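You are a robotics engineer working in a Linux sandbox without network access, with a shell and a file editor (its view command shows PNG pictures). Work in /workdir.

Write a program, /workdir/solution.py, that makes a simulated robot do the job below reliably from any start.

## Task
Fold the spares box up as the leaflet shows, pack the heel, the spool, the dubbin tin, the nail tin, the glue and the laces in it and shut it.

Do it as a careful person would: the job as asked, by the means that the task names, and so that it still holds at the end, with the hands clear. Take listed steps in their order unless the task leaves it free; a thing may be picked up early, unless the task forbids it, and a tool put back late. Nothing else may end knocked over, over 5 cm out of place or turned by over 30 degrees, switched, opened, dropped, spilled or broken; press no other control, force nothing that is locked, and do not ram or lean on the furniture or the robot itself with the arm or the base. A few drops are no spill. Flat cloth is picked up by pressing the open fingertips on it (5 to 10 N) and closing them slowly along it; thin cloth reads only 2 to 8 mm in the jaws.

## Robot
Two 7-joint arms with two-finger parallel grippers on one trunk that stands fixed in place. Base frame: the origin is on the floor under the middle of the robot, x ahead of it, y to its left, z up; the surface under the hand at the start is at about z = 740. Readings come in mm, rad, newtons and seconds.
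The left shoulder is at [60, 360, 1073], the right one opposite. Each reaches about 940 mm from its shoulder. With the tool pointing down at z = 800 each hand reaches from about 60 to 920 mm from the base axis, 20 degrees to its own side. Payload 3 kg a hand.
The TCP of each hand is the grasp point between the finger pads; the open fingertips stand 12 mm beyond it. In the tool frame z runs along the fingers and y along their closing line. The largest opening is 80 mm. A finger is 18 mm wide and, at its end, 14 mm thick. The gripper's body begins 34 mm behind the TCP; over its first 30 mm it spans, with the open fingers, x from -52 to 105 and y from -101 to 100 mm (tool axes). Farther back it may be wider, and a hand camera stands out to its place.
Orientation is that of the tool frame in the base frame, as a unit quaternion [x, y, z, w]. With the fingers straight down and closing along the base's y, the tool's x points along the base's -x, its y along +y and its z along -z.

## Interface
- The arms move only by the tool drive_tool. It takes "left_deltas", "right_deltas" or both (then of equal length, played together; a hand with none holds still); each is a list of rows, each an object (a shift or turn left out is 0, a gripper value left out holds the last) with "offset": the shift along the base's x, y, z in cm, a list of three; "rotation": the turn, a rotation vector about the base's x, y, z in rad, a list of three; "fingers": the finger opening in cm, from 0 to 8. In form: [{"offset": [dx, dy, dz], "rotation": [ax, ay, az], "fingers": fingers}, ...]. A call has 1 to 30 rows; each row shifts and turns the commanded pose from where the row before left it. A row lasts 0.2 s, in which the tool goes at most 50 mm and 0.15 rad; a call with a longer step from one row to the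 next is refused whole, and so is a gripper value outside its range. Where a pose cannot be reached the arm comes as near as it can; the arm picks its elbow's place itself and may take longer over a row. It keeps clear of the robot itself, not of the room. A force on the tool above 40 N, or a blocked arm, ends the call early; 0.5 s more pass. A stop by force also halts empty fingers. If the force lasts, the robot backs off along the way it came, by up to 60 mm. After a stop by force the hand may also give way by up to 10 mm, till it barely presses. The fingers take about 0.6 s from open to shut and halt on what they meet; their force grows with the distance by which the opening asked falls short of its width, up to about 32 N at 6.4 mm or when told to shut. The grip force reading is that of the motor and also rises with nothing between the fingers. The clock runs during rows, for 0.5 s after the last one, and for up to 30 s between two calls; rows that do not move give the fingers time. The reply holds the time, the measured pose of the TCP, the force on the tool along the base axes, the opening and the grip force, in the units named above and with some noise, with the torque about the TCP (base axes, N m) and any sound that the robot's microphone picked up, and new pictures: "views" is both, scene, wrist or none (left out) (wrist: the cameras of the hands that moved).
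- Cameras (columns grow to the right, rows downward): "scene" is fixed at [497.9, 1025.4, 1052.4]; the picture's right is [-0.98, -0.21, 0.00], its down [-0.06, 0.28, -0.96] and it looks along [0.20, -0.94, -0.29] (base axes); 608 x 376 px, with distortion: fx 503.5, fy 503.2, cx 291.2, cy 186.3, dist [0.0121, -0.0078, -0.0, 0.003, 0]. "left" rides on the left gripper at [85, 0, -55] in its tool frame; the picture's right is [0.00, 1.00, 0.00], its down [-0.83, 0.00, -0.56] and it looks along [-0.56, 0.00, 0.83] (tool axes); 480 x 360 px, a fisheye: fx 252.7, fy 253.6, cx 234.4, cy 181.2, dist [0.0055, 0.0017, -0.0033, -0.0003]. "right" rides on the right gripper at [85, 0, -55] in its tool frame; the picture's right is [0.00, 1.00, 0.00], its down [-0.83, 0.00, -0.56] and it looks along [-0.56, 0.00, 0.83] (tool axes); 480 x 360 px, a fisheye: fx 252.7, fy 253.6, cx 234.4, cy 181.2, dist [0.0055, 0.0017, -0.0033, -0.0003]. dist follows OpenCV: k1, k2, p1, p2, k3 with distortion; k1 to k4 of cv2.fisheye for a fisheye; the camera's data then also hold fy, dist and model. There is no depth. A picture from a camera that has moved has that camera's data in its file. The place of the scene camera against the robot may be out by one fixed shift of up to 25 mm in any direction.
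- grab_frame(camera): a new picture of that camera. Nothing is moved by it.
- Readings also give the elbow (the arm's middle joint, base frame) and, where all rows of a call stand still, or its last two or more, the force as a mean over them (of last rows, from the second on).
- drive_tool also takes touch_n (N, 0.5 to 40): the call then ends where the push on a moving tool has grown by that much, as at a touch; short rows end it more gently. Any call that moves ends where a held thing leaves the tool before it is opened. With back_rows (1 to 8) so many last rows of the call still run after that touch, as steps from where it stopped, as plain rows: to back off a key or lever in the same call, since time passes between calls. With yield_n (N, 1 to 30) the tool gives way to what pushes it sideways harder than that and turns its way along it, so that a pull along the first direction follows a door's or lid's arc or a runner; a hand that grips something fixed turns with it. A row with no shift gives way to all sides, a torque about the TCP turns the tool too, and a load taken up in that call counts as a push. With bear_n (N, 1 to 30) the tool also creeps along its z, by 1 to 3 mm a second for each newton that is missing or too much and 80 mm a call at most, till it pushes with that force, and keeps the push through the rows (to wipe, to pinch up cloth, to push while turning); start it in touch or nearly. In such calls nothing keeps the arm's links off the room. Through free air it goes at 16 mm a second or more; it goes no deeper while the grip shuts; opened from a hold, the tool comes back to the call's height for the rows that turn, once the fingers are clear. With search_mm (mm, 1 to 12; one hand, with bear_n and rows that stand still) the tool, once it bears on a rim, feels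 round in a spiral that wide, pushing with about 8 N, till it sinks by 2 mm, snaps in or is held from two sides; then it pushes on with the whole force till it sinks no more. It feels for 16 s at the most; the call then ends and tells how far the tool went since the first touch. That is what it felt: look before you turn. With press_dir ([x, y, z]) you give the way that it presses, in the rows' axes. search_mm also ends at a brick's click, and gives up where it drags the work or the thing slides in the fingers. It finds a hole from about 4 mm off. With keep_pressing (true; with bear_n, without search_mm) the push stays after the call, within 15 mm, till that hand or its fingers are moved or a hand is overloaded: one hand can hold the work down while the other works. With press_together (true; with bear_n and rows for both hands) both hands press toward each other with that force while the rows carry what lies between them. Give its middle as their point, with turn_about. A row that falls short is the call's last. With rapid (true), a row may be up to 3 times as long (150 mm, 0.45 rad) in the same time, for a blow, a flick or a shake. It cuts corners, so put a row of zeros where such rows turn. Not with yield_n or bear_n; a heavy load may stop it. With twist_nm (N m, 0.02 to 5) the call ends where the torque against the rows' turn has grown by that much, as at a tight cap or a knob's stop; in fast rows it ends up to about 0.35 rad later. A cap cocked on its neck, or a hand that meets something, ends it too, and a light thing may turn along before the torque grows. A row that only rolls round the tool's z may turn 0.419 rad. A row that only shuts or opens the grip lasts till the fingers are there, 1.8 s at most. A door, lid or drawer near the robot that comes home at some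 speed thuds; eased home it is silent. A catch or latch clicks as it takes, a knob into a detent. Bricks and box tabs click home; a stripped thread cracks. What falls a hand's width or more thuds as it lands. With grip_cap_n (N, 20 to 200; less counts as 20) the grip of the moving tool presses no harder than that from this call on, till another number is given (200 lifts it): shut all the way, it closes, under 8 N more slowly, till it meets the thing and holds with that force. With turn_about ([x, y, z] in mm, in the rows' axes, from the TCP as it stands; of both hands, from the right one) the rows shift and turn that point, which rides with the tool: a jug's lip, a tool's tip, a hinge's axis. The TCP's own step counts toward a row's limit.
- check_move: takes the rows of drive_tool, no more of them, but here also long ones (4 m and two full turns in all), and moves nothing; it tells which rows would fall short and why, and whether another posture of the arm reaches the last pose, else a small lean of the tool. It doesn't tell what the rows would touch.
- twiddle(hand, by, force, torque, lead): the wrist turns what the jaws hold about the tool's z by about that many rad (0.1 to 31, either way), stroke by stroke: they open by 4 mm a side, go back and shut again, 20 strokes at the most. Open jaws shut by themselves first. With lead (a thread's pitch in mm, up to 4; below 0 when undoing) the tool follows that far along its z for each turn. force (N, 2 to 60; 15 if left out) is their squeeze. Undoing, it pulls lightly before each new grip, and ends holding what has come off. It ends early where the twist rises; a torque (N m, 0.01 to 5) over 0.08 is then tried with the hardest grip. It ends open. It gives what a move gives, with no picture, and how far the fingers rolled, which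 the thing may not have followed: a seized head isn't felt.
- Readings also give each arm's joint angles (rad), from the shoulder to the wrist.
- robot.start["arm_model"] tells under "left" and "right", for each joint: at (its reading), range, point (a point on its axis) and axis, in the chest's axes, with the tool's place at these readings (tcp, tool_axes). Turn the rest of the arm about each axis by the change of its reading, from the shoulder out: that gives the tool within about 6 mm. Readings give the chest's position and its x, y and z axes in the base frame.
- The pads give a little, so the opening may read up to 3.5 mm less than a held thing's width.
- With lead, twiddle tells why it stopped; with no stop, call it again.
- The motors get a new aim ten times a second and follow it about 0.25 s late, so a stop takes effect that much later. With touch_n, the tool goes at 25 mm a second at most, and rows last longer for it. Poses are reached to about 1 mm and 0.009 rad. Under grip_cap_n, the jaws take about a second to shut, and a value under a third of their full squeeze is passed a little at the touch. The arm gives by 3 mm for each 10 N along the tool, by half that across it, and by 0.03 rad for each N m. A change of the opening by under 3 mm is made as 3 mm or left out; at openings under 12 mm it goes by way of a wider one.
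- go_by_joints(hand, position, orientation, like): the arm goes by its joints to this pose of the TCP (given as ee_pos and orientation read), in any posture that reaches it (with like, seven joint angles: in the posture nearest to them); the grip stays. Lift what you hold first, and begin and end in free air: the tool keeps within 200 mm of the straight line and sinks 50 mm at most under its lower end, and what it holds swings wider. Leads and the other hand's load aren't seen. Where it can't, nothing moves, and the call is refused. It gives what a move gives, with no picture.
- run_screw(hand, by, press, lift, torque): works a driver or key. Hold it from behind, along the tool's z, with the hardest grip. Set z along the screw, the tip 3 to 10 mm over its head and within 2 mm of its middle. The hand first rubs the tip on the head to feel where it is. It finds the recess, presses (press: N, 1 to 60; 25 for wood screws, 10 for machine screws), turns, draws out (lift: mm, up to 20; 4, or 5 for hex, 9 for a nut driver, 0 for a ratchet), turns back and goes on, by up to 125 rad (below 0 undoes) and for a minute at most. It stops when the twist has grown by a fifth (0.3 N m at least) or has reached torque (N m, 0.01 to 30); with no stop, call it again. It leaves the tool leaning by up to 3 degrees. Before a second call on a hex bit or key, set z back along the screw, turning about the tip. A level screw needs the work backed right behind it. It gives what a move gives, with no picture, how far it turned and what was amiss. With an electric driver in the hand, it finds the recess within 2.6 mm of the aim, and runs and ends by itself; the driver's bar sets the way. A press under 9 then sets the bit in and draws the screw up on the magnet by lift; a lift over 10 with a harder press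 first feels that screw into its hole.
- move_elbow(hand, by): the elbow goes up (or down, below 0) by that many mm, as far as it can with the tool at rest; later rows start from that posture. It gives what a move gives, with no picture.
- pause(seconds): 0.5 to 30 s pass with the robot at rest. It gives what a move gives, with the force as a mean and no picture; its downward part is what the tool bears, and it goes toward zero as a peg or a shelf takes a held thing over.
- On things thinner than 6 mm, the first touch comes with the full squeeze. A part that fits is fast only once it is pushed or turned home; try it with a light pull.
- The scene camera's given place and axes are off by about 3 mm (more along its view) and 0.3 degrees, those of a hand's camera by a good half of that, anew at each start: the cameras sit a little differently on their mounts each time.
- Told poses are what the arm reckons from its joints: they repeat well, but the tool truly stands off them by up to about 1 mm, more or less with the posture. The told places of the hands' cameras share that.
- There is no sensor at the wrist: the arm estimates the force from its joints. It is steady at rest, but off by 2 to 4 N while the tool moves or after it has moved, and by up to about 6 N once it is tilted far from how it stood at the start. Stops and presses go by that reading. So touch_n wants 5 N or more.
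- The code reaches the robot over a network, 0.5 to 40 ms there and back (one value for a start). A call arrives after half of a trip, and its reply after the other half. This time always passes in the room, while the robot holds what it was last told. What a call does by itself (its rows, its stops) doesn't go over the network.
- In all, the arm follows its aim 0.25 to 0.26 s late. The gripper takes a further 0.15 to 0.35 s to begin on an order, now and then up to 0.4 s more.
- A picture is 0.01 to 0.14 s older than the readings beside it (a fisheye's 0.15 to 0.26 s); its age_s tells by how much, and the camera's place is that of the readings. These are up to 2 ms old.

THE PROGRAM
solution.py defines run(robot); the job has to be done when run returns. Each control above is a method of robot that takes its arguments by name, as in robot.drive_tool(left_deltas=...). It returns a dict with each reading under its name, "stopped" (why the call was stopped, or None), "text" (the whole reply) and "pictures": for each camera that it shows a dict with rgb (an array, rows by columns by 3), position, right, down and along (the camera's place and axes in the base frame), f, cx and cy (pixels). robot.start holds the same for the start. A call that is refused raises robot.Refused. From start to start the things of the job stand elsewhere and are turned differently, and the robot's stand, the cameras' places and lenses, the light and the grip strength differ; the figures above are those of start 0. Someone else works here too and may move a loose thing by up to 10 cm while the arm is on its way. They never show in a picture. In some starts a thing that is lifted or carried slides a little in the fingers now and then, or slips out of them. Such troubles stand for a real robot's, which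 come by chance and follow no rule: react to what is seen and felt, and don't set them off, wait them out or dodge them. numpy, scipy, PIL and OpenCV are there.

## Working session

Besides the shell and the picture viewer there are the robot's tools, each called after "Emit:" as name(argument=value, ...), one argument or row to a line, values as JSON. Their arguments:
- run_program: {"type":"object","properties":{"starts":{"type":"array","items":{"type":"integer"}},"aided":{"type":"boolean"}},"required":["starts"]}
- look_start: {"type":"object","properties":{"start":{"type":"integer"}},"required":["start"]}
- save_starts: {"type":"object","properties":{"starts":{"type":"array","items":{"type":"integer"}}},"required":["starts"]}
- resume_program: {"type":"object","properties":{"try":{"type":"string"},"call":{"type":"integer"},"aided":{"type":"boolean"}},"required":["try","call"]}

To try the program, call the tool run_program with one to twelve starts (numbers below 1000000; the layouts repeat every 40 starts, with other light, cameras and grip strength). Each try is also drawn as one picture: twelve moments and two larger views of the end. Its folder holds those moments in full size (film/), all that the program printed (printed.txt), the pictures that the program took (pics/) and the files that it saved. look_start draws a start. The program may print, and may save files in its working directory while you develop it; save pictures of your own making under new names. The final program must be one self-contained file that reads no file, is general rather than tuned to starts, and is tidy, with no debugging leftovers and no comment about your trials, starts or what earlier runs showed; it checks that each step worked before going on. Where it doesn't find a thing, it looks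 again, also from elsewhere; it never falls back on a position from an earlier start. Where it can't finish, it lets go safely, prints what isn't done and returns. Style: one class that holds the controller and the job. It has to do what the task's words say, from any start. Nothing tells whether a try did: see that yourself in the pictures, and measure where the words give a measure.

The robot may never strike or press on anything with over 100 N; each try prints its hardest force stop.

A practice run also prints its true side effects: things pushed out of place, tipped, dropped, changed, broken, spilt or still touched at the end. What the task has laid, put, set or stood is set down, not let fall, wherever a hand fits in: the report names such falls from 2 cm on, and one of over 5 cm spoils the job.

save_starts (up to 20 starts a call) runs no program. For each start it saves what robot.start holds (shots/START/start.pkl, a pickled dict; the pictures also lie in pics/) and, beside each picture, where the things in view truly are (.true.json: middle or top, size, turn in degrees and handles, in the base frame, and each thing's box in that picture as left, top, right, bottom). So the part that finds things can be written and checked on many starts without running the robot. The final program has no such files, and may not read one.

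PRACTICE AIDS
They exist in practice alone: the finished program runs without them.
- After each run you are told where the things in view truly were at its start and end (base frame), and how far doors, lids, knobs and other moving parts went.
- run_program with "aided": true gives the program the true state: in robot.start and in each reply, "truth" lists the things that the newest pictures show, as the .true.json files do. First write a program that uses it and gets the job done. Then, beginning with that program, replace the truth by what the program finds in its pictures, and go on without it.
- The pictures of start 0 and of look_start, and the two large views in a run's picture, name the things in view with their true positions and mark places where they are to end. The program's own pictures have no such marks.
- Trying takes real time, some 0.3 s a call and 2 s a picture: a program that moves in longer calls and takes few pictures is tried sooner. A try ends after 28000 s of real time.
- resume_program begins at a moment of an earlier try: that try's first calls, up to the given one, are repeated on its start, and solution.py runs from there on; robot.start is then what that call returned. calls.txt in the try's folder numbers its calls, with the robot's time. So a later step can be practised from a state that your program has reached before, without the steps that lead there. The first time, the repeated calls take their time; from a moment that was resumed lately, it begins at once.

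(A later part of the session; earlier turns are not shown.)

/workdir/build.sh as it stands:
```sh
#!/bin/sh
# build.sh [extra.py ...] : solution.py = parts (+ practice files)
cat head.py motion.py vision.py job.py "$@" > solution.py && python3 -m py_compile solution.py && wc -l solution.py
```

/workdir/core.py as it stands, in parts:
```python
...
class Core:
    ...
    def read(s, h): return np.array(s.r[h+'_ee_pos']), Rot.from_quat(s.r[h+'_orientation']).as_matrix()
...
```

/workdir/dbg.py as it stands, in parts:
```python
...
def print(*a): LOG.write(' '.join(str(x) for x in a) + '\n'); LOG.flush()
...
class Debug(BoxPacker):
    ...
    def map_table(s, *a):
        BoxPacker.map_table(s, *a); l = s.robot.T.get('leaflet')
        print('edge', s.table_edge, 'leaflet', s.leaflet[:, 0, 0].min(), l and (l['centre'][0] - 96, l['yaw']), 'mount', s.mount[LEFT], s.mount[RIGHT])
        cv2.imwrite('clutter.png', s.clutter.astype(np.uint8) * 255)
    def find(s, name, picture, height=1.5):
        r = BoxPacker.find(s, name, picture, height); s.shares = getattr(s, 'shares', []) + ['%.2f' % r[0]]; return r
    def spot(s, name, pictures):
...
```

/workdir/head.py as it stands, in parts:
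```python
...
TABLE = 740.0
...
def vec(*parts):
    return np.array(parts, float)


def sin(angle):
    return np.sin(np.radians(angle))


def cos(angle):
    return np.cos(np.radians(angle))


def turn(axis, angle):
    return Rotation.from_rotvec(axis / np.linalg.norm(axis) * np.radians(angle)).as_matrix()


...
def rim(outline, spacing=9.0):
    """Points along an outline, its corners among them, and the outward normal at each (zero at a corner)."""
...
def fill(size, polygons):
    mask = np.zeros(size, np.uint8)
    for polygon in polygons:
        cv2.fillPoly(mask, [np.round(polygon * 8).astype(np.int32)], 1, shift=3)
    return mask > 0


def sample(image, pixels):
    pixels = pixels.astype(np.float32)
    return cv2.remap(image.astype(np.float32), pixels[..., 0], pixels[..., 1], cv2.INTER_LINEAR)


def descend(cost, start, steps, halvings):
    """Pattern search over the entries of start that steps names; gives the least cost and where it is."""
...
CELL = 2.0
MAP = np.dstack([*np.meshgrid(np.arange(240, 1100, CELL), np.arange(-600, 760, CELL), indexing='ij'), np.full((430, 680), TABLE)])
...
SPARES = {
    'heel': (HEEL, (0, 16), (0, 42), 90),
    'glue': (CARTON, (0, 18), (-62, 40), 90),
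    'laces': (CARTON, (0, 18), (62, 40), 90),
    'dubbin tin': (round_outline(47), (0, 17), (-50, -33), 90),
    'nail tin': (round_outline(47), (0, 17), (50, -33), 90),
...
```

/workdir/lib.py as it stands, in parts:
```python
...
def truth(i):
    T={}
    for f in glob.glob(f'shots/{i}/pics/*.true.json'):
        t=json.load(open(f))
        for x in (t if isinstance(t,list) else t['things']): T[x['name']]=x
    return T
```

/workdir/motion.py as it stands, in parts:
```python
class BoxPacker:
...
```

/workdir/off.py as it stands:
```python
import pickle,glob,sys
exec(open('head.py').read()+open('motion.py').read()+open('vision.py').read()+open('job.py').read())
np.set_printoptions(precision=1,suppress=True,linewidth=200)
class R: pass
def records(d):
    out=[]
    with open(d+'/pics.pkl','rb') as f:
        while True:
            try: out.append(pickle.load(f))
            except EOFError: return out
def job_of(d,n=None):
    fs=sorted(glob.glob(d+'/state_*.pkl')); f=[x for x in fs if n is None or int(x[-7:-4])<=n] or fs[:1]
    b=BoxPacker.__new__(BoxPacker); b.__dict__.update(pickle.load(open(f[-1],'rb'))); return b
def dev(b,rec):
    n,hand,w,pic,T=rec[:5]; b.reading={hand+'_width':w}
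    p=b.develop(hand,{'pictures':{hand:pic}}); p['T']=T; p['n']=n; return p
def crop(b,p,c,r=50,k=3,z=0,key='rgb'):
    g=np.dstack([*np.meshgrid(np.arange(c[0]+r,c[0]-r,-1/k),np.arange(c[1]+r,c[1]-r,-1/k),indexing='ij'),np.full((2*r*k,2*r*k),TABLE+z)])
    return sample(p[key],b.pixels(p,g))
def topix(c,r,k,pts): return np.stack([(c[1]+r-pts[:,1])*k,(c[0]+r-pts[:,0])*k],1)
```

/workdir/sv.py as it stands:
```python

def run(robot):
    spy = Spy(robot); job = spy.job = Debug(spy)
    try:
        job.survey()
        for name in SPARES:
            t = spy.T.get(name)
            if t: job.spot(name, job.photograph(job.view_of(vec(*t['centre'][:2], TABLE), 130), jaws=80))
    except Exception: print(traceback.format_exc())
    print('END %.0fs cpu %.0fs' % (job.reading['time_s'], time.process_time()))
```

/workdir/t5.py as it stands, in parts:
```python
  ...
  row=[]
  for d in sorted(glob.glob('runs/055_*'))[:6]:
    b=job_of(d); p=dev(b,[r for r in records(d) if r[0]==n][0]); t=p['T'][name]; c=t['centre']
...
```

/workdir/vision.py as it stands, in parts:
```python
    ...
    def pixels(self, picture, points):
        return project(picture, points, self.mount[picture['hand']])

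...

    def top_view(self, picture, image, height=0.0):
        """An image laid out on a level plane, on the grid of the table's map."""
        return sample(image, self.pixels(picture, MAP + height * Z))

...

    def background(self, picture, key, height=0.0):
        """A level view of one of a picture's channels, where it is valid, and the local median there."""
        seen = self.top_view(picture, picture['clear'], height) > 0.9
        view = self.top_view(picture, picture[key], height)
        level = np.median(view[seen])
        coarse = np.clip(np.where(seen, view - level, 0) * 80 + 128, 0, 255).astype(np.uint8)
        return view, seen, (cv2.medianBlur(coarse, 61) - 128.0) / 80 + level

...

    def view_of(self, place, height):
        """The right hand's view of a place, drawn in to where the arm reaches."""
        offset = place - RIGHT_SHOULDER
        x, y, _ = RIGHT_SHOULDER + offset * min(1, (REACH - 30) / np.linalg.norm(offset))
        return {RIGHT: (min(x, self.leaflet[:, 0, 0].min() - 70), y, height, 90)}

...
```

View /workdir/v/a.png

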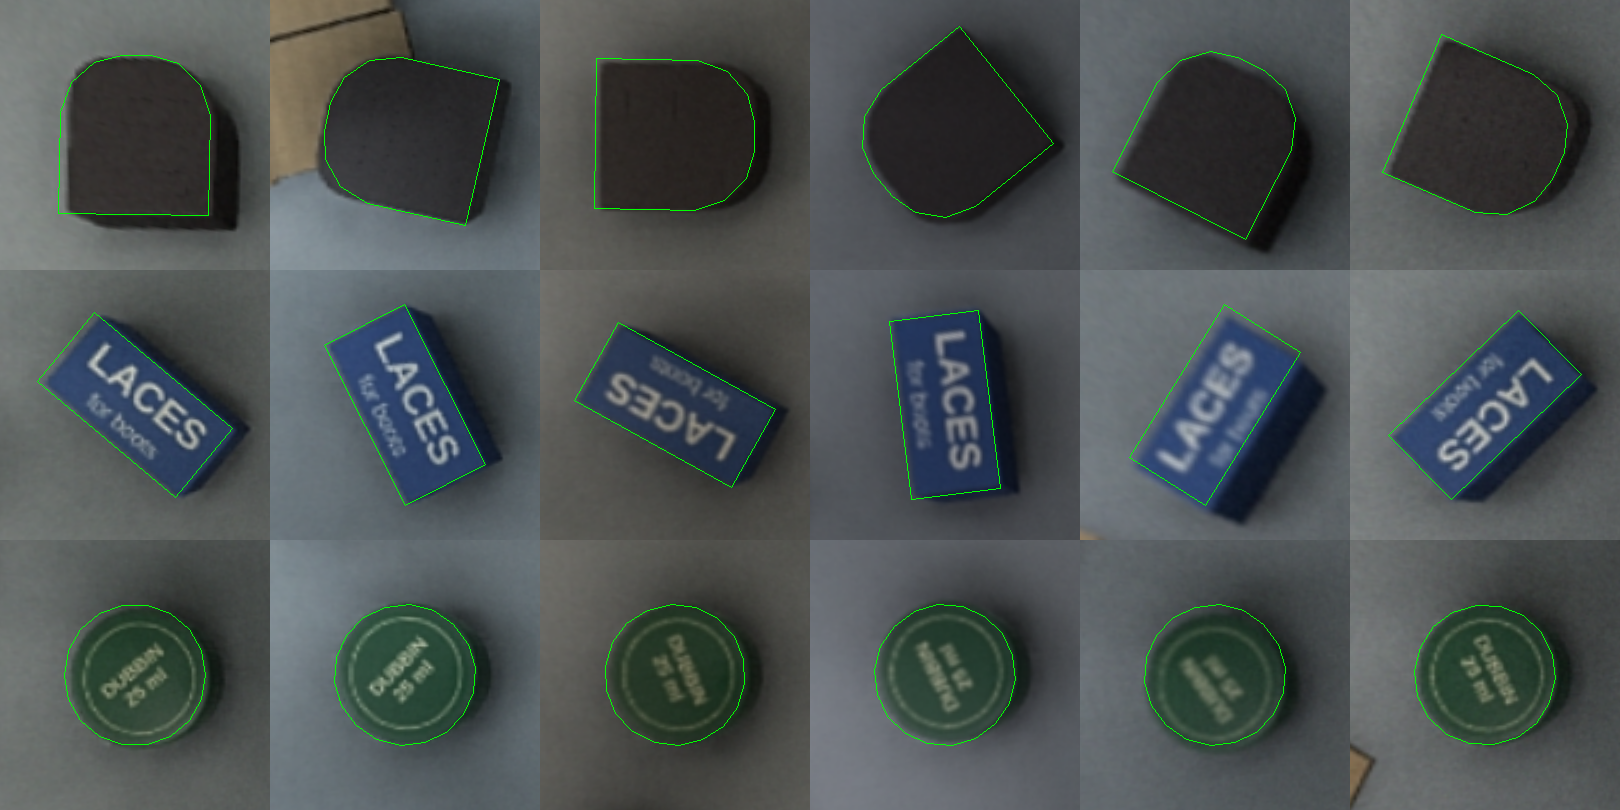

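```bash
cd /workdir && cat > t6.py <<'E'
exec(open('off.py').read())
for d in sorted(glob.glob('runs/055_*')):
    b=job_of(d); rs=records(d); P=[dev(b,r) for r in rs]; T=P[-1]['T']; b.map_table(P[2],P[3])
    for name in ('heel','laces'):
      c=np.array(T[name]['centre']); s=''
      for p in [P[3]]+[p for p in P if p['n']=={'heel':8,'laces':12}[name]]:
        light,seen,usual=b.background(p,'light',1.5); warm=b.top_view(p,p['warm'],1.5)
        r=np.linalg.norm(MAP[...,:2]-c[:2],axis=2)
        v=(light-usual) if name=='heel' else warm
        s+=' | in %s ring %s'%(np.percentile(v[r<(18 if name=='heel' else 13)],[10,50,90]).round(2).tolist(),np.percentile(v[(r>48)&(r<55)],[5,50]).round(2).tolist())
      print(d[9:],name,s.replace('0000','')[:0],' | '.join(' '.join('%.2f'%float(x) for x in __import__('re').findall(r'-?\d+\.\d+',part)) for part in s.split('|')))
E
python3 t6.py
```

```text
start0 heel   | -1.08 -0.84 -0.82 -0.03 0.03 | -0.78 -0.75 -0.71 -0.01 0.04
start0 laces   | -0.66 -0.35 -0.20 -0.02 -0.00 | -0.65 -0.40 -0.08 -0.01 0.00
start1 heel   | -1.11 -0.47 -0.44 -0.14 0.02 | -0.79 -0.69 -0.63 -0.34 -0.03
start1 laces   | -0.68 -0.40 -0.20 -0.04 -0.01 | -0.67 -0.47 -0.06 -0.01 -0.00
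start20 heel   | -0.87 -0.82 -0.79 -0.04 0.02 | -0.75 -0.72 -0.70 -0.07 -0.02
start20 laces   | -0.52 -0.30 -0.11 -0.01 0.01 | -0.62 -0.38 -0.06 -0.00 0.01
start22 heel   | -0.77 -0.74 -0.71 -0.03 0.01 | -0.74 -0.72 -0.70 -0.09 0.01
start22 laces   | -0.70 -0.33 -0.16 -0.02 -0.01 | -0.73 -0.36 -0.04 -0.01 -0.00
start24 heel   | -1.01 -0.82 -0.80 -0.06 0.00 | -0.79 -0.75 -0.72 -0.09 0.02
start24 laces   | -0.74 -0.58 -0.30 -0.02 0.00 | -0.73 -0.62 -0.30 -0.01 0.00
start29 heel   | -1.15 -0.79 -0.76 -0.03 0.02 | -0.72 -0.67 -0.62 -0.10 -0.04
start29 laces   | -0.77 -0.68 -0.32 -0.02 -0.01 | -0.71 -0.55 -0.08 -0.02 -0.01
start32 heel   | -0.76 -0.74 -0.71 -0.04 0.00 | -0.60 -0.55 -0.53 -0.07 -0.02
start32 laces   | -0.79 -0.49 -0.38 -0.01 -0.01 | -0.67 -0.48 -0.14 -0.01 0.00
start35 heel   | -0.87 -0.76 -0.73 -0.01 0.04 | -0.73 -0.66 -0.59 -0.13 -0.04
start35 laces   | -0.55 -0.37 -0.16 -0.01 0.00 | -0.64 -0.39 -0.07 -0.02 -0.00
```

```bash
cd /workdir && cat > t7.py <<'E'
exec(open('off.py').read())
out=[]
for d in sys.argv[1:]:
    b=job_of(d); rs=records(d); P=[dev(b,r) for r in rs[:6]]; b.map_table(P[2],P[3])
    a=b.top_view(P[3],P[3]['rgb']*P[3]['clear'][...,None]); l=b.top_view(P[2],P[2]['rgb']*P[2]['clear'][...,None])
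    im=np.where((MAP[...,1:2]<0),a,l).clip(0,255).astype(np.uint8)
    im[int((b.table_edge-240)/2)]=(255,0,0)
    cv2.polylines(im,[((b.leaflet[:,0]-MAP[0,0,:2])[:,::-1]/2).astype(np.int32)],True,(0,255,0))
    cl=b.clutter&(MAP[...,1]<0); im[...,0][cl]=np.minimum(im[...,0][cl].astype(int)+50,255)
    out.append(im[::-1,::-1])
cv2.imwrite('v/a.png',np.vstack([np.hstack(out[i:i+2]) for i in range(0,len(out),2)])[...,::-1])
E
python3 t7.py runs/055_start22 runs/055_start0 runs/055_start20 runs/055_start32
```

```text
(no output)
```

View /workdir/v/a.png

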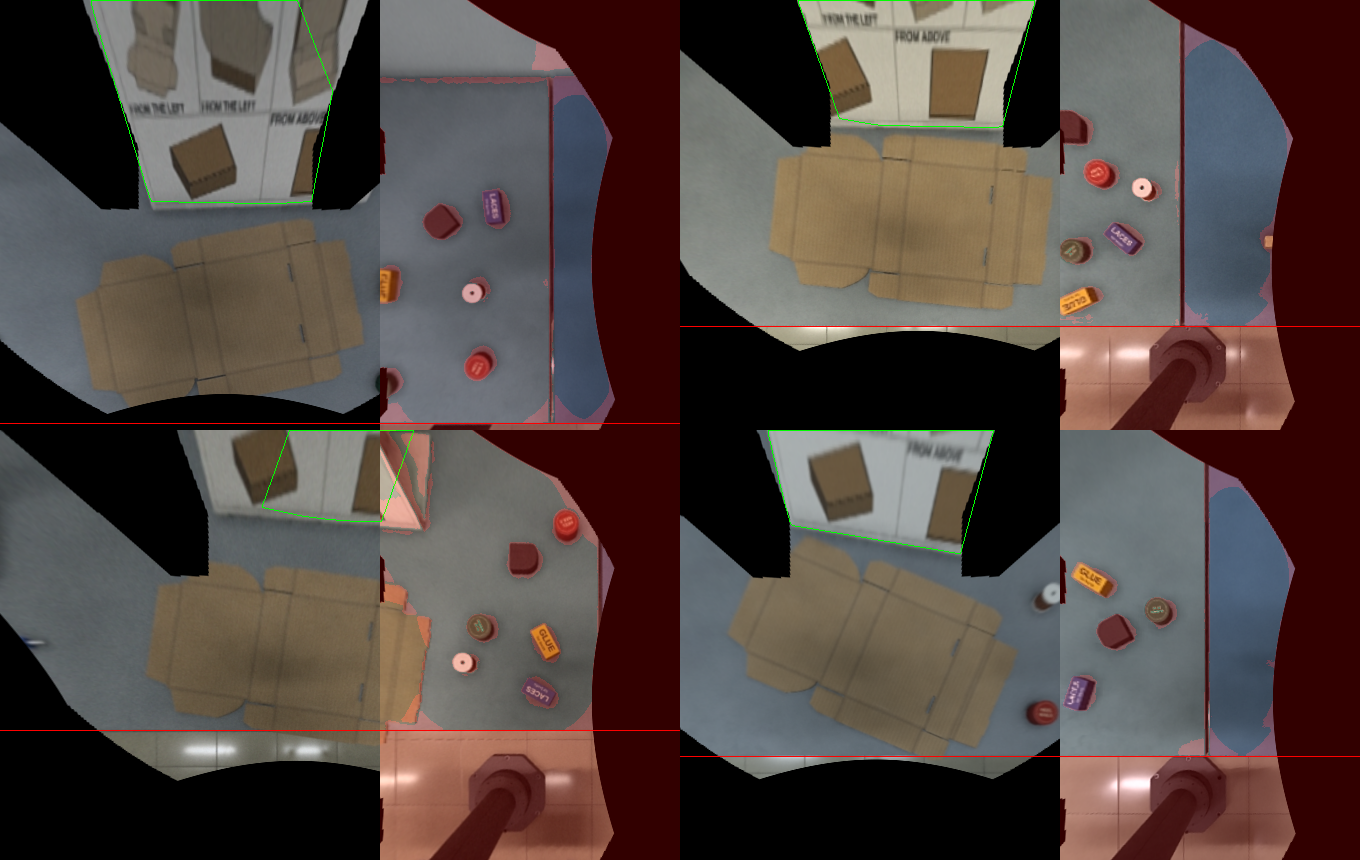

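```bash
cd /workdir && python3 - <<'E'
from lib import truth
for i in range(40):
    T=truth(i); l=T.get('leaflet')
    if l: print(i,l['centre'],l['yaw'],l['size'],T['spares box']['centre'][:2],T['spares box']['yaw'])
E
python3 - <<'E'
s=open('/workdir/vision.py').read()
a=s.index('    def background(self'); b=s.index('    def view_of(self')
new='''    def level_view(self, picture):
        """A picture's channels laid out on the table's map, with the local medians of light and warmth."""
        if 'level' not in picture:
            view = {key: self.top_view(picture, picture[key]) for key in ('light', 'warm', 'tint')}
            seen = view['seen'] = self.top_view(picture, picture['clear']) > 0.9
            for key in ('light', 'warm'):
                middle = np.median(view[key][seen])
                coarse = np.clip(np.where(seen, view[key] - middle, 0) * 80 + 128, 0, 255).astype(np.uint8)
                view[f'usual {key}'] = (cv2.medianBlur(coarse, 61) - 128.0) / 80 + middle
            picture['level'] = view
        return picture['level']

    def map_table(self, left, right):
        """The table's front edge, what lies or can't be seen on the right, and the ground that the leaflet stands on."""
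        view = self.level_view(right)
        strip = (MAP[0, :, 1] > -420) & (MAP[0, :, 1] < -120)
        step = sum(np.median(np.abs(view[key][4:, strip] - view[key][:-4, strip]), axis=1) for key in ('light', 'warm'))
        step *= (MAP[2:-2, 0, 0] < self.shape['x'] - 100) & (view['seen'][2:-2, strip].mean(axis=1) > 0.6)
        self.table_edge = MAP[np.flatnonzero(step > np.clip(0.5 * step.max(), 0.06, 0.12)).max(initial=0), 0, 0]
        odd = (np.abs(view['light'] - view['usual light']) > 0.15) | (np.abs(view['warm'] - view['usual warm']) > 0.12)
        self.clutter = odd | ~view['seen'] | (view['warm'] < -0.17) | (MAP[..., 0] < self.table_edge)

        evidence = []
        for view in map(self.level_view, (left, right)):
            rise = cv2.filter2D(view['light'], -1, np.sign(np.arange(-6.0, 7))[:, None] / 6)
            plain = cv2.erode((view['seen'] & (view['warm'] < 0.28)).astype(np.uint8), np.ones((9, 1)))
            evidence.append(np.where(plain, np.clip(rise, 0, 0.4) - 0.06, np.nan))
        evidence = np.nan_to_num(np.fmax(*evidence))
        behind = (MAP[..., 0] > self.shape['x'] + 150) & (np.abs(MAP[..., 1] - self.shape['y']) < 150)
        fits = []
        for yaw in range(-20, 21, 2):
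            end = 105 * vec(cos(yaw), -sin(yaw))
            line = cv2.line(np.zeros((211, 211)), *(tuple(int(round(105 + sign * part)) for part in end) for sign in (1, -1)), 1)
            score = np.where(behind, cv2.filter2D(evidence, -1, line), 0)
            fits.append((score.max(), yaw, MAP.reshape(-1, 3)[score.argmax()]))
        _, yaw, middle = max(fits, key=lambda fit: fit[0])
        self.leaflet = (middle[:2] + np.array([(0, 215), (0, -215), (300, -215), (300, 215)]) @ turn(Z, yaw)[:2, :2].T).astype(np.float32)

    def likeness(self, name, view):
        """How strongly each cell of a level view shows a spare's colour; about 1 at the spare's rim."""
        warm, tint, contrast = view['warm'], view['tint'], view['light'] - view['usual light']
        return view['seen'] * {
            'heel': -contrast / 0.45 * (np.abs(warm - 0.1) < 0.28) * (np.abs(tint + 0.04) < 0.11),
            'glue': np.minimum(warm / 0.7, tint / 0.2),
            'laces': -warm / 0.3,
            'dubbin tin': tint / 0.13 * (warm < 0.35),
            'nail tin': -tint / 0.12 * (warm > 0.3),
            'spool': contrast / 0.2 * (np.abs(warm - 0.1) < 0.2) * (np.abs(tint) < 0.08),
        }[name]

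    def fit_spare(self, name, picture, cells):
        """Fits a spare's silhouette to a patch of the map: the share that differs, its place and its yaw."""
        outline, heights = np.array(SPARES[name][0], float), SPARES[name][1]
        camera = picture['position'] + self.mount[picture['hand']][:3] @ [picture['right'], picture['down'], picture['along']]
        above, corner = camera[2] - TABLE, cells.mean(axis=0) - 60
        patch = fill((120, 120), [cv2.convexHull((cells - corner).astype(np.float32))[:, 0]])
        valid = sample(self.level_view(picture)['seen'], (np.dstack(np.indices((120, 120))) + corner[::-1] - MAP[0, 0, 1::-1]) / CELL) > 0.5

        def differ(fit):
            points = outline @ turn(Z, fit['yaw'])[:2, :2].T + (fit['x'], fit['y']) - camera[:2]
            points = np.vstack([points * above / (above - z) for z in heights]) + camera[:2] - corner
            drawn = fill(patch.shape, [cv2.convexHull(points.astype(np.float32))[:, 0]])
            return (np.count_nonzero((drawn ^ patch) & valid) + 0.2 * np.count_nonzero(drawn & ~valid)) / np.count_nonzero(drawn | patch)

        x, y = camera[:2] + (corner + 60 - camera[:2]) * (1 - np.mean(heights) / above)
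        guesses = sorted(({'x': x, 'y': y, 'yaw': yaw} for yaw in range(0, 360, 15)), key=differ)
        share, fit = min((descend(differ, guess, {'x': 2, 'y': 2, 'yaw': 8}, 2) for guess in guesses[:4 if name == 'heel' else 1]),
                         key=lambda fit: fit[0])
        return share, vec(fit['x'], fit['y'], TABLE), fit['yaw']

    def find(self, name, picture):
        """The patch of a spare's colour on the work table that has its shape best, as fit_spare gives it."""
        view = self.level_view(picture)
        likeness = self.likeness(name, view)
        area = cv2.contourArea(np.array(SPARES[name][0], np.float32)) / CELL ** 2
        fits = [(1.0, None, 0.0)]
        for level in (0.7, 1.0, 1.3):
            mask = cv2.morphologyEx((likeness > level).astype(np.uint8), cv2.MORPH_CLOSE, np.ones((5, 5)))
            _, labels, stats, _ = cv2.connectedComponentsWithStats(mask)
            for label in np.flatnonzero((stats[:, cv2.CC_STAT_AREA] > 0.4 * area) & (stats[:, cv2.CC_STAT_AREA] < 2.5 * area)):
                patch = labels == label
                middle = MAP[patch].mean(axis=0)
                on_table = middle[0] > self.table_edge and np.median(view['usual warm'][patch]) > -0.17
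                if on_table and cv2.pointPolygonTest(self.leaflet, tuple(middle[:2]), False) < 0:
                    fits.append(self.fit_spare(name, picture, MAP[patch][:, :2]))
        return min(fits, key=lambda fit: fit[0])

    def spot(self, name, pictures):
        """Notes where the pictures show a spare, and tells whether they do."""
        share, place, yaw = min((self.find(name, picture) for picture in pictures), key=lambda fit: fit[0])
        if share < 0.2:
            self.places[name] = place, yaw
        return share < 0.2

'''
s=s[:a]+new+s[b:]
s=s.replace('''    def top_view(self, picture, image, height=0.0):
        """An image laid out on a level plane, on the grid of the table's map."""
        return sample(image, self.pixels(picture, MAP + height * Z))''','''    def top_view(self, picture, image):
        """An image laid out on the table's map."""
        return sample(image, self.pixels(picture, MAP))''')
s=s.replace("self.leaflet[:, 0, 0]","self.leaflet[:, 0]")
open('/workdir/vision.py','w').write(s)
for f in ('job.py','dbg.py'):
    s=open('/workdir/'+f).read().replace("leaflet[:, 0, 0]","leaflet[:, 0]").replace("name, picture, height=1.5):\n        r = BoxPacker.find(s, name, picture, height)","name, picture):\n        r = BoxPacker.find(s, name, picture)")
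    open('/workdir/'+f,'w').write(s)
E
cd /workdir; sed -i 's/b.leaflet\[:,0\]-MAP/b.leaflet-MAP/' t7.py
cat > t8.py <<'E'
exec(open('off.py').read())
import time
for d in sys.argv[1:]:
    t0=time.time(); b=job_of(d); rs=records(d); P=[dev(b,r) for r in rs]; b.map_table(P[2],P[3]); T=P[-1]['T']; msg=[]
    for i,n in enumerate(SPARES):
      for tag,ps in (('w',[P[3],P[5],P[1],P[2]]),('c',[P[6+i]])):
        s,p,y=min((b.find(n,p) for p in ps),key=lambda f:f[0])
        e=p[:2]-T[n]['centre'][:2] if p is not None else vec(99,99); m=360 if n=='heel' else 180; ey=(y-T[n]['yaw']+m/2)%m-m/2
        if s>.14 or np.linalg.norm(e)>(6 if tag=='w' else 3.5) or (n in('heel','glue','laces') and abs(ey)>4): msg.append('%s %s %.2f e%s y%.0f'%(tag,n,s,e,ey))
    print(d[9:],b.table_edge,b.leaflet[:2].ravel().round(),msg,'%.0fs'%(time.time()-t0))
E
python3 t8.py runs/055_*; python3 t7.py runs/055_start22 runs/055_start0 runs/055_start20 runs/055_start32
```

```text
16 [927.0, 195.0, 873.0] -88.0 [420.0, 193.0, 265.0] [568.0, 99.0] 14.0
22 [778.0, 244.0, 873.0] -88.0 [420.0, 193.0, 265.0] [475.0, 246.0] 11.0
25 [904.0, 130.0, 873.0] -90.0 [420.0, 193.0, 265.0] [547.0, 175.0] 4.0
34 [850.0, 234.0, 873.0] -89.0 [420.0, 193.0, 265.0] [494.0, 253.0] 28.0
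start0 446.0 [844. 539. 844. 109.] ['w heel 0.05 e[-2.2 -3. ] y-89'] 2s
start1 498.0 [953. 418. 983. -10.] [] 2s
start20 498.0 [940. 342. 896. -86.] [] 1s
start22 252.0 [678. 475. 694.  45.] [] 2s
start24 496.0 [926. 397. 926. -33.] [] 2s
start29 398.0 [877. 466. 847.  38.] ['c heel 0.06 e[ 1.3 -2.7] y8'] 2s
start32 446.0 [917. 590. 843. 166.] ['c heel 0.07 e[-2.1 -3.4] y2'] 1s
start35 498.0 [ 946.  315.  886. -111.] [] 1s
```

View /workdir/v/a.png

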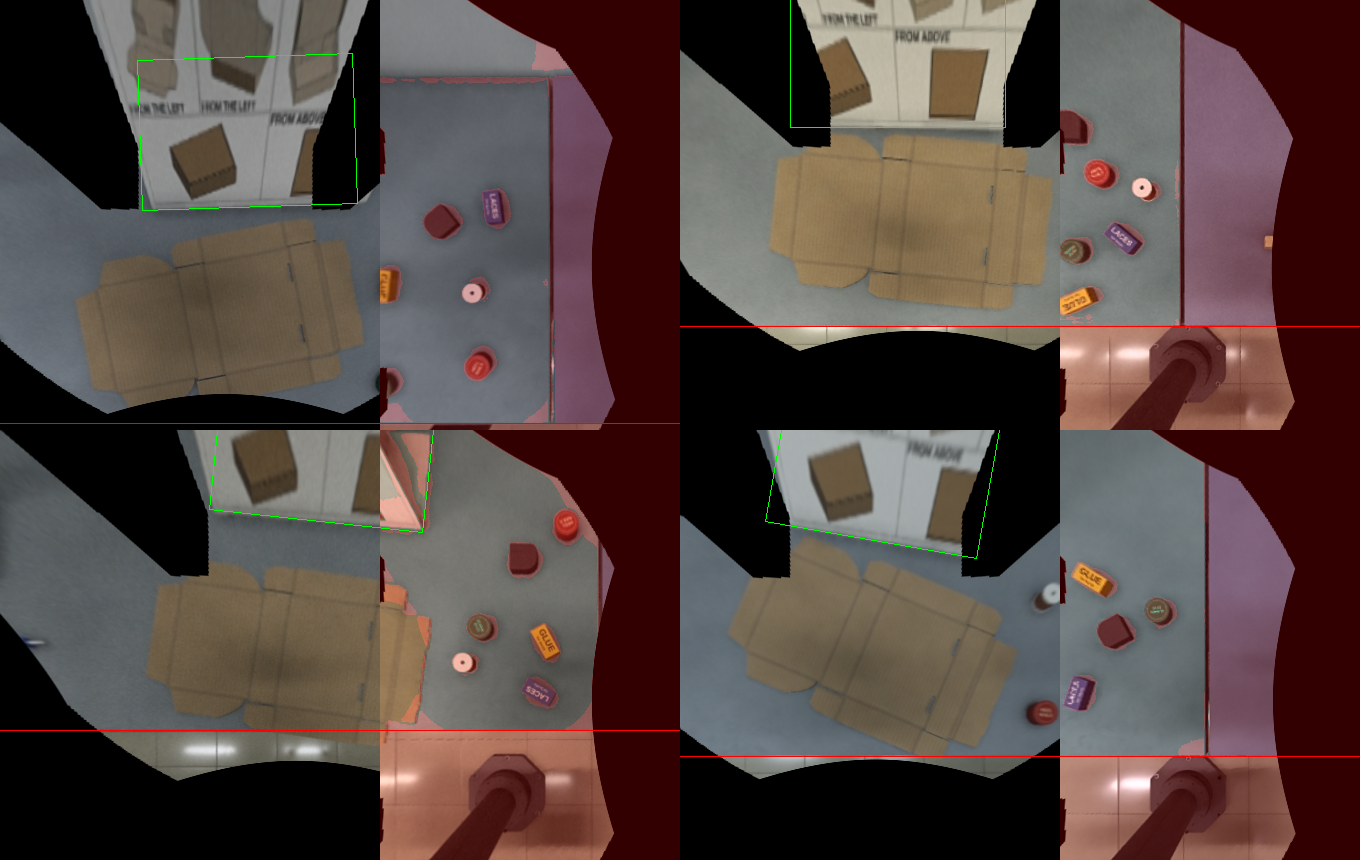

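```bash
cd /workdir && ./build.sh dbg.py
```

```text
1141 solution.py
```

Emit:
run_program(
  starts=[30,20],
  aided=true,
)

```text
start 30: the program ran to its end; ended at 730 s after 377 calls; force stops 0; side effects: none; picture: runs/056_start30/film.png
truly, at the start (base frame, mm): spares box middle [512.0, 126.0, 741.0], turned 11.0 degrees; heel middle [706.0, -129.0, 748.0], turned -102.0 degrees; spares box inside top [512.0, 127.0, 743.0], turned 11.0 degrees; spool middle [673.0, -286.0, 751.0], turned -104.0 degrees; dubbin tin middle [553.0, -304.0, 748.0], turned 21.0 degrees; nail tin middle [582.0, -145.0, 748.0], turned -157.0 degrees; glue middle [404.0, -170.0, 749.0], turned -44.0 degrees; laces middle [547.0, -221.0, 749.0], turned -9.0 degrees; spares box right side middle [648.0, 152.0, 741.0], turned to 0.0 degrees (shut 90.0, open 0.0); spares box back wall middle [491.0, 237.0, 741.0], turned to -0.0 degrees (shut 90.0, open 0.0); spares box right back ear middle [627.0, 262.0, 741.0], turned to 0.0 degrees (shut 90.0, open 0.0); spares box front wall middle [534.0, 15.0, 741.0], turned to -0.0 degrees (shut 90.0, open 0.0); spares box right front ear middle [669.0, 41.0, 741.0], turned to -0.0 degrees (shut 90.0, open 0.0); spares box wall top middle [539.0, -15.0, 741.0], turned to -0.0 degrees (shut 90.0, open 0.0); spares box left side middle [377.0, 100.0, 741.0], turned to 0.0 degrees (shut 90.0, open 0.0); spares box inner wall middle [545.0, -44.0, 741.0], turned to -0.0 degrees (shut 90.0, open 0.0)
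truly, at the end (base frame, mm): spares box wall top middle [544.0, -88.0, 795.0], turned to 79.6 degrees (shut 90.0, open 0.0); spares box front wall middle [544.0, -91.0, 768.0], turned to 89.6 degrees (shut 90.0, open 0.0); spares box inner wall middle [544.0, -84.0, 770.0], turned to 99.5 degrees (shut 90.0, open 0.0); spares box lid middle [541.0, 2.0, 792.0], turned to 93.9 degrees (shut 90.0, open 0.0); spares box left side middle [430.0, -7.0, 768.0], turned to 89.6 degrees (shut 90.0, open 0.0); spares box right side middle [653.0, -2.0, 768.0], turned to 89.6 degrees (shut 90.0, open 0.0); spares box back wall middle [539.0, 83.0, 768.0], turned to 87.8 degrees (shut 90.0, open 0.0); leaflet middle [851.0, 148.0, 873.0], turned -90.0 degrees; suede eraser middle [512.0, -582.0, 757.0], turned -90.0 degrees
truly, parts that move: spares box right side turns from 90 (shut) to 0 (open) degrees: 0 at the start, -0.1 to 92 on the way, 89.6 at the end; spares box back wall turns from 90 (shut) to 0 (open) degrees: -0 at the start, -0 to 90.6 on the way, 87.8 at the end; spares box right back ear turns from 90 (shut) to 0 (open) degrees: 0 at the start, 0 to 165.9 on the way, 90.5 at the end; spares box front wall turns from 90 (shut) to 0 (open) degrees: -0 at the start, -0 to 90.5 on the way, 89.6 at the end; spares box right front ear turns from 90 (shut) to 0 (open) degrees: -0 at the start, -0 to 167.1 on the way, 89.6 at the end; spares box wall top turns from 90 (shut) to 0 (open) degrees: -0 at the start, -0 to 98.7 on the way, 79.6 at the end; spares box left side turns from 90 (shut) to 0 (open) degrees: 0 at the start, -0.1 to 92 on the way, 89.6 at the end; spares box inner wall turns from 90 (shut) to 0 (open) degrees: -0 at the start, -0 to 110.5 on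 the way, 99.5 at the end

start 20: the program ran to its end; ended at 107 s after 73 calls; force stops 0; side effects: none; picture: runs/056_start20/film.png
truly, at the start (base frame, mm): spares box middle [645.0, 107.0, 741.0], turned -8.0 degrees; heel middle [835.0, -292.0, 748.0], turned 89.0 degrees; spares box inside top [645.0, 109.0, 743.0], turned -8.0 degrees; spool middle [630.0, -179.0, 751.0], turned 96.0 degrees; dubbin tin middle [699.0, -207.0, 748.0], turned -157.0 degrees; nail tin middle [899.0, -376.0, 748.0], turned 111.0 degrees; glue middle [671.0, -334.0, 749.0], turned -151.0 degrees; laces middle [574.0, -322.0, 749.0], turned 61.0 degrees; spares box back wall middle [661.0, 219.0, 741.0], turned to -0.0 degrees (shut 90.0, open 0.0); spares box inner wall middle [620.0, -63.0, 741.0], turned to -0.0 degrees (shut 90.0, open 0.0); spares box right side middle [782.0, 87.0, 741.0], turned to 0.0 degrees (shut 90.0, open 0.0); spares box front wall middle [628.0, -5.0, 741.0], turned to -0.0 degrees (shut 90.0, open 0.0); spares box left side middle [508.0, 127.0, 741.0], turned to 0.0 degrees (shut 90.0, open 0.0); spares box wall top middle [624.0, -34.0, 741.0], turned to -0.0 degrees (shut 90.0, open 0.0); spares box right back ear middle [798.0, 199.0, 741.0], turned to 0.0 degrees (shut 90.0, open 0.0); spares box left back ear middle [525.0, 239.0, 741.0], turned to 0.0 degrees (shut 90.0, open 0.0)
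truly, at the end (base frame, mm): spares box middle [625.0, 91.0, 742.0], turned 4.0 degrees; heel middle [835.0, -292.0, 748.0], turned 89.0 degrees; spares box inside top [625.0, 92.0, 743.0], turned 4.0 degrees; spool middle [624.0, -247.0, 751.0], turned 96.0 degrees; dubbin tin middle [699.0, -207.0, 748.0], turned -157.0 degrees; nail tin middle [899.0, -376.0, 748.0], turned 111.0 degrees; glue middle [671.0, -334.0, 749.0], turned -151.0 degrees; laces middle [574.0, -322.0, 749.0], turned 61.0 degrees; spares box lid middle [611.0, 312.0, 742.0], turned to 0.1 degrees (shut 90.0, open 0.0); spares box inner wall middle [636.0, -81.0, 742.0], turned to -0.0 degrees (shut 90.0, open 0.0); spares box wall top middle [634.0, -52.0, 742.0], turned to -0.0 degrees (shut 90.0, open 0.0); spares box lid flap middle [605.0, 415.0, 742.0], turned to -0.0 degrees (shut 90.0, open 0.0); spares box front wall middle [633.0, -22.0, 742.0], turned to -0.0 degrees (shut 90.0, open 0.0); spares box left lid wing middle [484.0, 307.0, 742.0], turned to 0.0 degrees (shut 90.0, open 0.0); spares box left front ear middle [495.0, -30.0, 741.0], turned to -0.0 degrees (shut 90.0, open 0.0); spares box back wall middle [618.0, 204.0, 742.0], turned to 0.0 degrees (shut 90.0, open 0.0)
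truly, parts that move: spares box back wall turns from 90 (shut) to 0 (open) degrees: -0 at the start, -0.1 to -0 on the way, 0 at the end; spares box inner wall turns from 90 (shut) to 0 (open) degrees: -0 at the start, -0 to -0 on the way, -0 at the end; spares box right side turns from 90 (shut) to 0 (open) degrees: 0 at the start, 0 to 0 on the way, 0 at the end; spares box front wall turns from 90 (shut) to 0 (open) degrees: -0 at the start, -0 to -0 on the way, -0 at the end; spares box left side turns from 90 (shut) to 0 (open) degrees: 0 at the start, -2.4 to 0 on the way, -1.2 at the end; spares box wall top turns from 90 (shut) to 0 (open) degrees: -0 at the start, -0 to -0 on the way, -0 at the end; spares box right back ear turns from 90 (shut) to 0 (open) degrees: 0 at the start, 0 to 0 on the way, 0 at the end; spares box left back ear turns from 90 (shut) to 0 (open) degrees: 0 at the start, 0 to 4.1 on the way, 0.5 at the end
```

```bash
cd /workdir; for d in runs/056_*; do echo $d; grep -v "  6 spot" $d/log.txt | cut -c1-200; done
```

```text
runs/056_start20
6 8s box 645 108 -8.4 err 0.1 1.1 -0.4 n522 m0.13 
edge 498.0 leaflet 895.52637 None mount [ 0.6 -0.3 -2.1 -0.1  0.   0. ] [-0.6  1.7  0.3 -0.2  0.1 -0. ]
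  8 spot spool 0.05 [ 629.2 -179.8] err [-0.8 -0.8] 82
  19 spot spool 0.02 [ 623.7 -246.8] err [-0.3  0.2] -68
22 30s box 645 108 -8.4 err -0.2 0.8 -0.4 n229 m0.12 
STEP lift the near ears 22
37 56s box 621 108 0.3 err -0.2 1.1 0.3 n228 m0.18 
While trying to lift the near ears: the pads found no edge to bite on
  withdraw 46 RuntimeError('the pads found no edge to bite on')
55 82s box 621 100 1.4 err 0.2 0.6 -0.6 n230 m0.25 
While trying to lift the near ears: the pads found no edge to bite on
  withdraw 64 RuntimeError('the pads found no edge to bite on')
73 107s box 625 91 3.6 err 0.4 0.3 -0.4 n228 m0.21 
Stopped: couldn't lift the near ears. Not done: fold the box, pack the heel, pack the glue, pack the laces, pack the dubbin tin, pack the nail tin, pack the spool, look at the box, shut the box.
  withdraw 73 RuntimeError("couldn't lift the near ears")
END 107s cpu 3s
runs/056_start30
6 8s box 512 125 10.8 err 0.4 -1.4 -0.2 n501 m0.18 
edge 350.0 leaflet 756.0 None mount [-0.6  0.2  2.7 -0.   0.2  0.1] [-1.8 -2.6  2.6  0.1 -0.1  0. ]
  8 spot laces 0.05 [ 548.4 -221.5] err [ 1.4 -0.5] 2
  19 spot laces 0.03 [ 472.7 -267.4] err [ 0.7 -1.4] 0
  21 spot glue 0.05 [ 405.8 -172.6] err [ 1.8 -2.6] -1
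  32 spot glue 0.06 [ 397.9 -312. ] err [-0.1 -2. ] -1
  34 spot nail tin 0.05 [ 582.4 -146.5] err [ 0.4 -1.5] 6
  45 spot nail tin 0.05 [ 644.  -204.1] err [ 1.  -1.1] -23
  47 spot heel 0.07 [ 706.3 -132.8] err [ 0.3 -3.8] 3
  58 spot heel 0.05 [ 779.8 -178.7] err [-1.2 -2.7] 5
61 85s box 513 125 10.8 err 0.6 -1.4 -0.2 n232 m0.20 
STEP lift the near ears 61
74 109s box 520 110 0.1 err 0.4 -1.4 0.1 n231 m0.17 NFE=14 NBE=14
STEP lift the far ears 74
88 132s box 520 109 0.2 err 0.2 -1.1 0.2 n234 m0.20 NFE=14 NBE=14 FFE=14 FBE=14
STEP fold the front ears 88
106 169s box 521 110 0.0 err -0.6 -0.8 0.0 n245 m0.26 NFE=87 NBE=14 FFE=85 FBE=14
STEP fold the back ears 106
124 211s box 523 109 1.0 err 0.1 -1.4 0.0 n257 m0.20 NFE=85 NBE=93 FFE=86 FBE=95
STEP raise the far side 124
138 245s box 522 110 1.9 err 0.1 -0.7 -0.1 n238 m0.25 NFE=83 NBE=94 FS=50 FFE=85(86) FBE=95
STEP raise the near side 138
152 279s box 525 110 2.5 err -0.2 -0.9 -0.5 n233 m0.21 NS=50 NFE=83(85) NBE=100 FS=50 FFE=85(86) FBE=102
STEP raise the front wall 152
175 329s box 526 111 2.4 err 0.3 -0.5 0.4 n250 m0.16 FW=46(47) WT=7(15) IW=38(6) NS=49 NFE=83(86) NBE=101 FS=51 FFE=85(86) FBE=94
STEP lock the front wall 175
  heard click, click roll_front
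205 389s box 527 112 2.3 err -0.3 -1.3 0.3 n229 m0.21 FW=87(90) WT=81(80) IW=98(99) NS=91 NFE=85(90) NBE=101 FS=90 FFE=83(90) FBE=94
STEP loosen the lid 205
221 430s box 531 -2 2.0 err -0.1 -1.5 -0.0 n230 m0.22 FW=99(90) WT=81(80) IW=98(99) BW=17 NS=89 NFE=83(90) NBE=100 FS=89 FFE=84(90) FBE=94
STEP fold the near wing 221
235 460s box 534 -4 1.6 err -0.1 -0.5 -0.4 n223 m0.20 FW=84(90) WT=81(80) IW=98(99) BW=15 NW=97(96) NS=89 NFE=91(90) NBE=100 FS=89 FFE=82(90) FBE=93
STEP fold the far wing 235
250 496s box 532 -5 1.3 err -0.2 -0.6 0.3 n220 m0.22 FW=84(90) WT=81(80) IW=98(99) BW=13 NW=97 NS=89 NFE=91(90) NBE=100 FW=98(96) FS=89 FFE=82(90) FBE=93
STEP fold the flap 250
264 525s box 532 -5 1.3 err 0.3 -0.1 0.3 n241 m0.28 FW=85(90) WT=81(80) IW=98(99) BW=12 Fl=64(60) NW=96 NS=89 NFE=90(90) NBE=100 FW=96(96) FS=89 FFE=90(90) FBE=93
STEP raise the back wall 264
276 556s box 544 -7 1.1 err 12.3 -1.2 0.1 n165 m0.33 FW=139(90) WT=65(79) IW=98(100) BW=37 L=8(6) Fl=111(60) NW=160(95) NS=75 NFE=98(90) NBE=108 FW=52(96) FS=102 FFE=93 FBE=93
  278 spot heel 0.04 [ 779.6 -177.5] err [-1.4 -1.5] 5
  289 spot heel 0.08 [544.   38.1] err [-0.   1.1] 3
  291 spot glue 0.04 [ 399.3 -311.7] err [ 1.3 -1.7] -1
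  302 spot glue 0.05 [481.   34.3] err [-1.   1.3] -2
  304 spot laces 0.05 [ 472.6 -267.3] err [ 0.6 -1.3] 0
  315 spot laces 0.07 [610.9  37.1] err [-0.1  2.1] 1
  317 spot dubbin tin 0.07 [ 553.2 -304.9] err [ 0.2 -0.9] -19
  328 spot dubbin tin 0.09 [496.  -39.5] err [0.  0.5] 3
  330 spot nail tin 0.05 [ 643.  -203.3] err [ 0.  -0.3] -6
  341 spot nail tin 0.08 [595.1 -36.1] err [0.1 1.9] -18
  343 spot spool 0.03 [ 672.8 -287.5] err [-0.2 -1.5] -72
  354 spot spool 0.05 [546.5 -28.2] err [0.5 0.8] 62
357 683s box 546 -7 1.7 err 4.7 -1.2 0.7 n167 m0.43 FW=138(90) WT=65(79) IW=98(100) BW=38 L=4(5) Fl=97(60) NW=160(95) NS=84 NFE=98(90) NBE=108 FW=97(96) FS=94 FFE=82 FBE=93
STEP shut the lid 357
377 730s box 543 -6 1.6 err 2.0 -1.1 0.6 n221 m0.34 FW=137(90) WT=65(80) IW=98(100) BW=90 L=101(94) Fl=85(86) NW=160(95) NS=91 NFE=97(90) NBE=107 FW=97 FS=92 FFE=86(90) FBE=87
The box is folded, packed and shut.
END 730s cpu 12s
```

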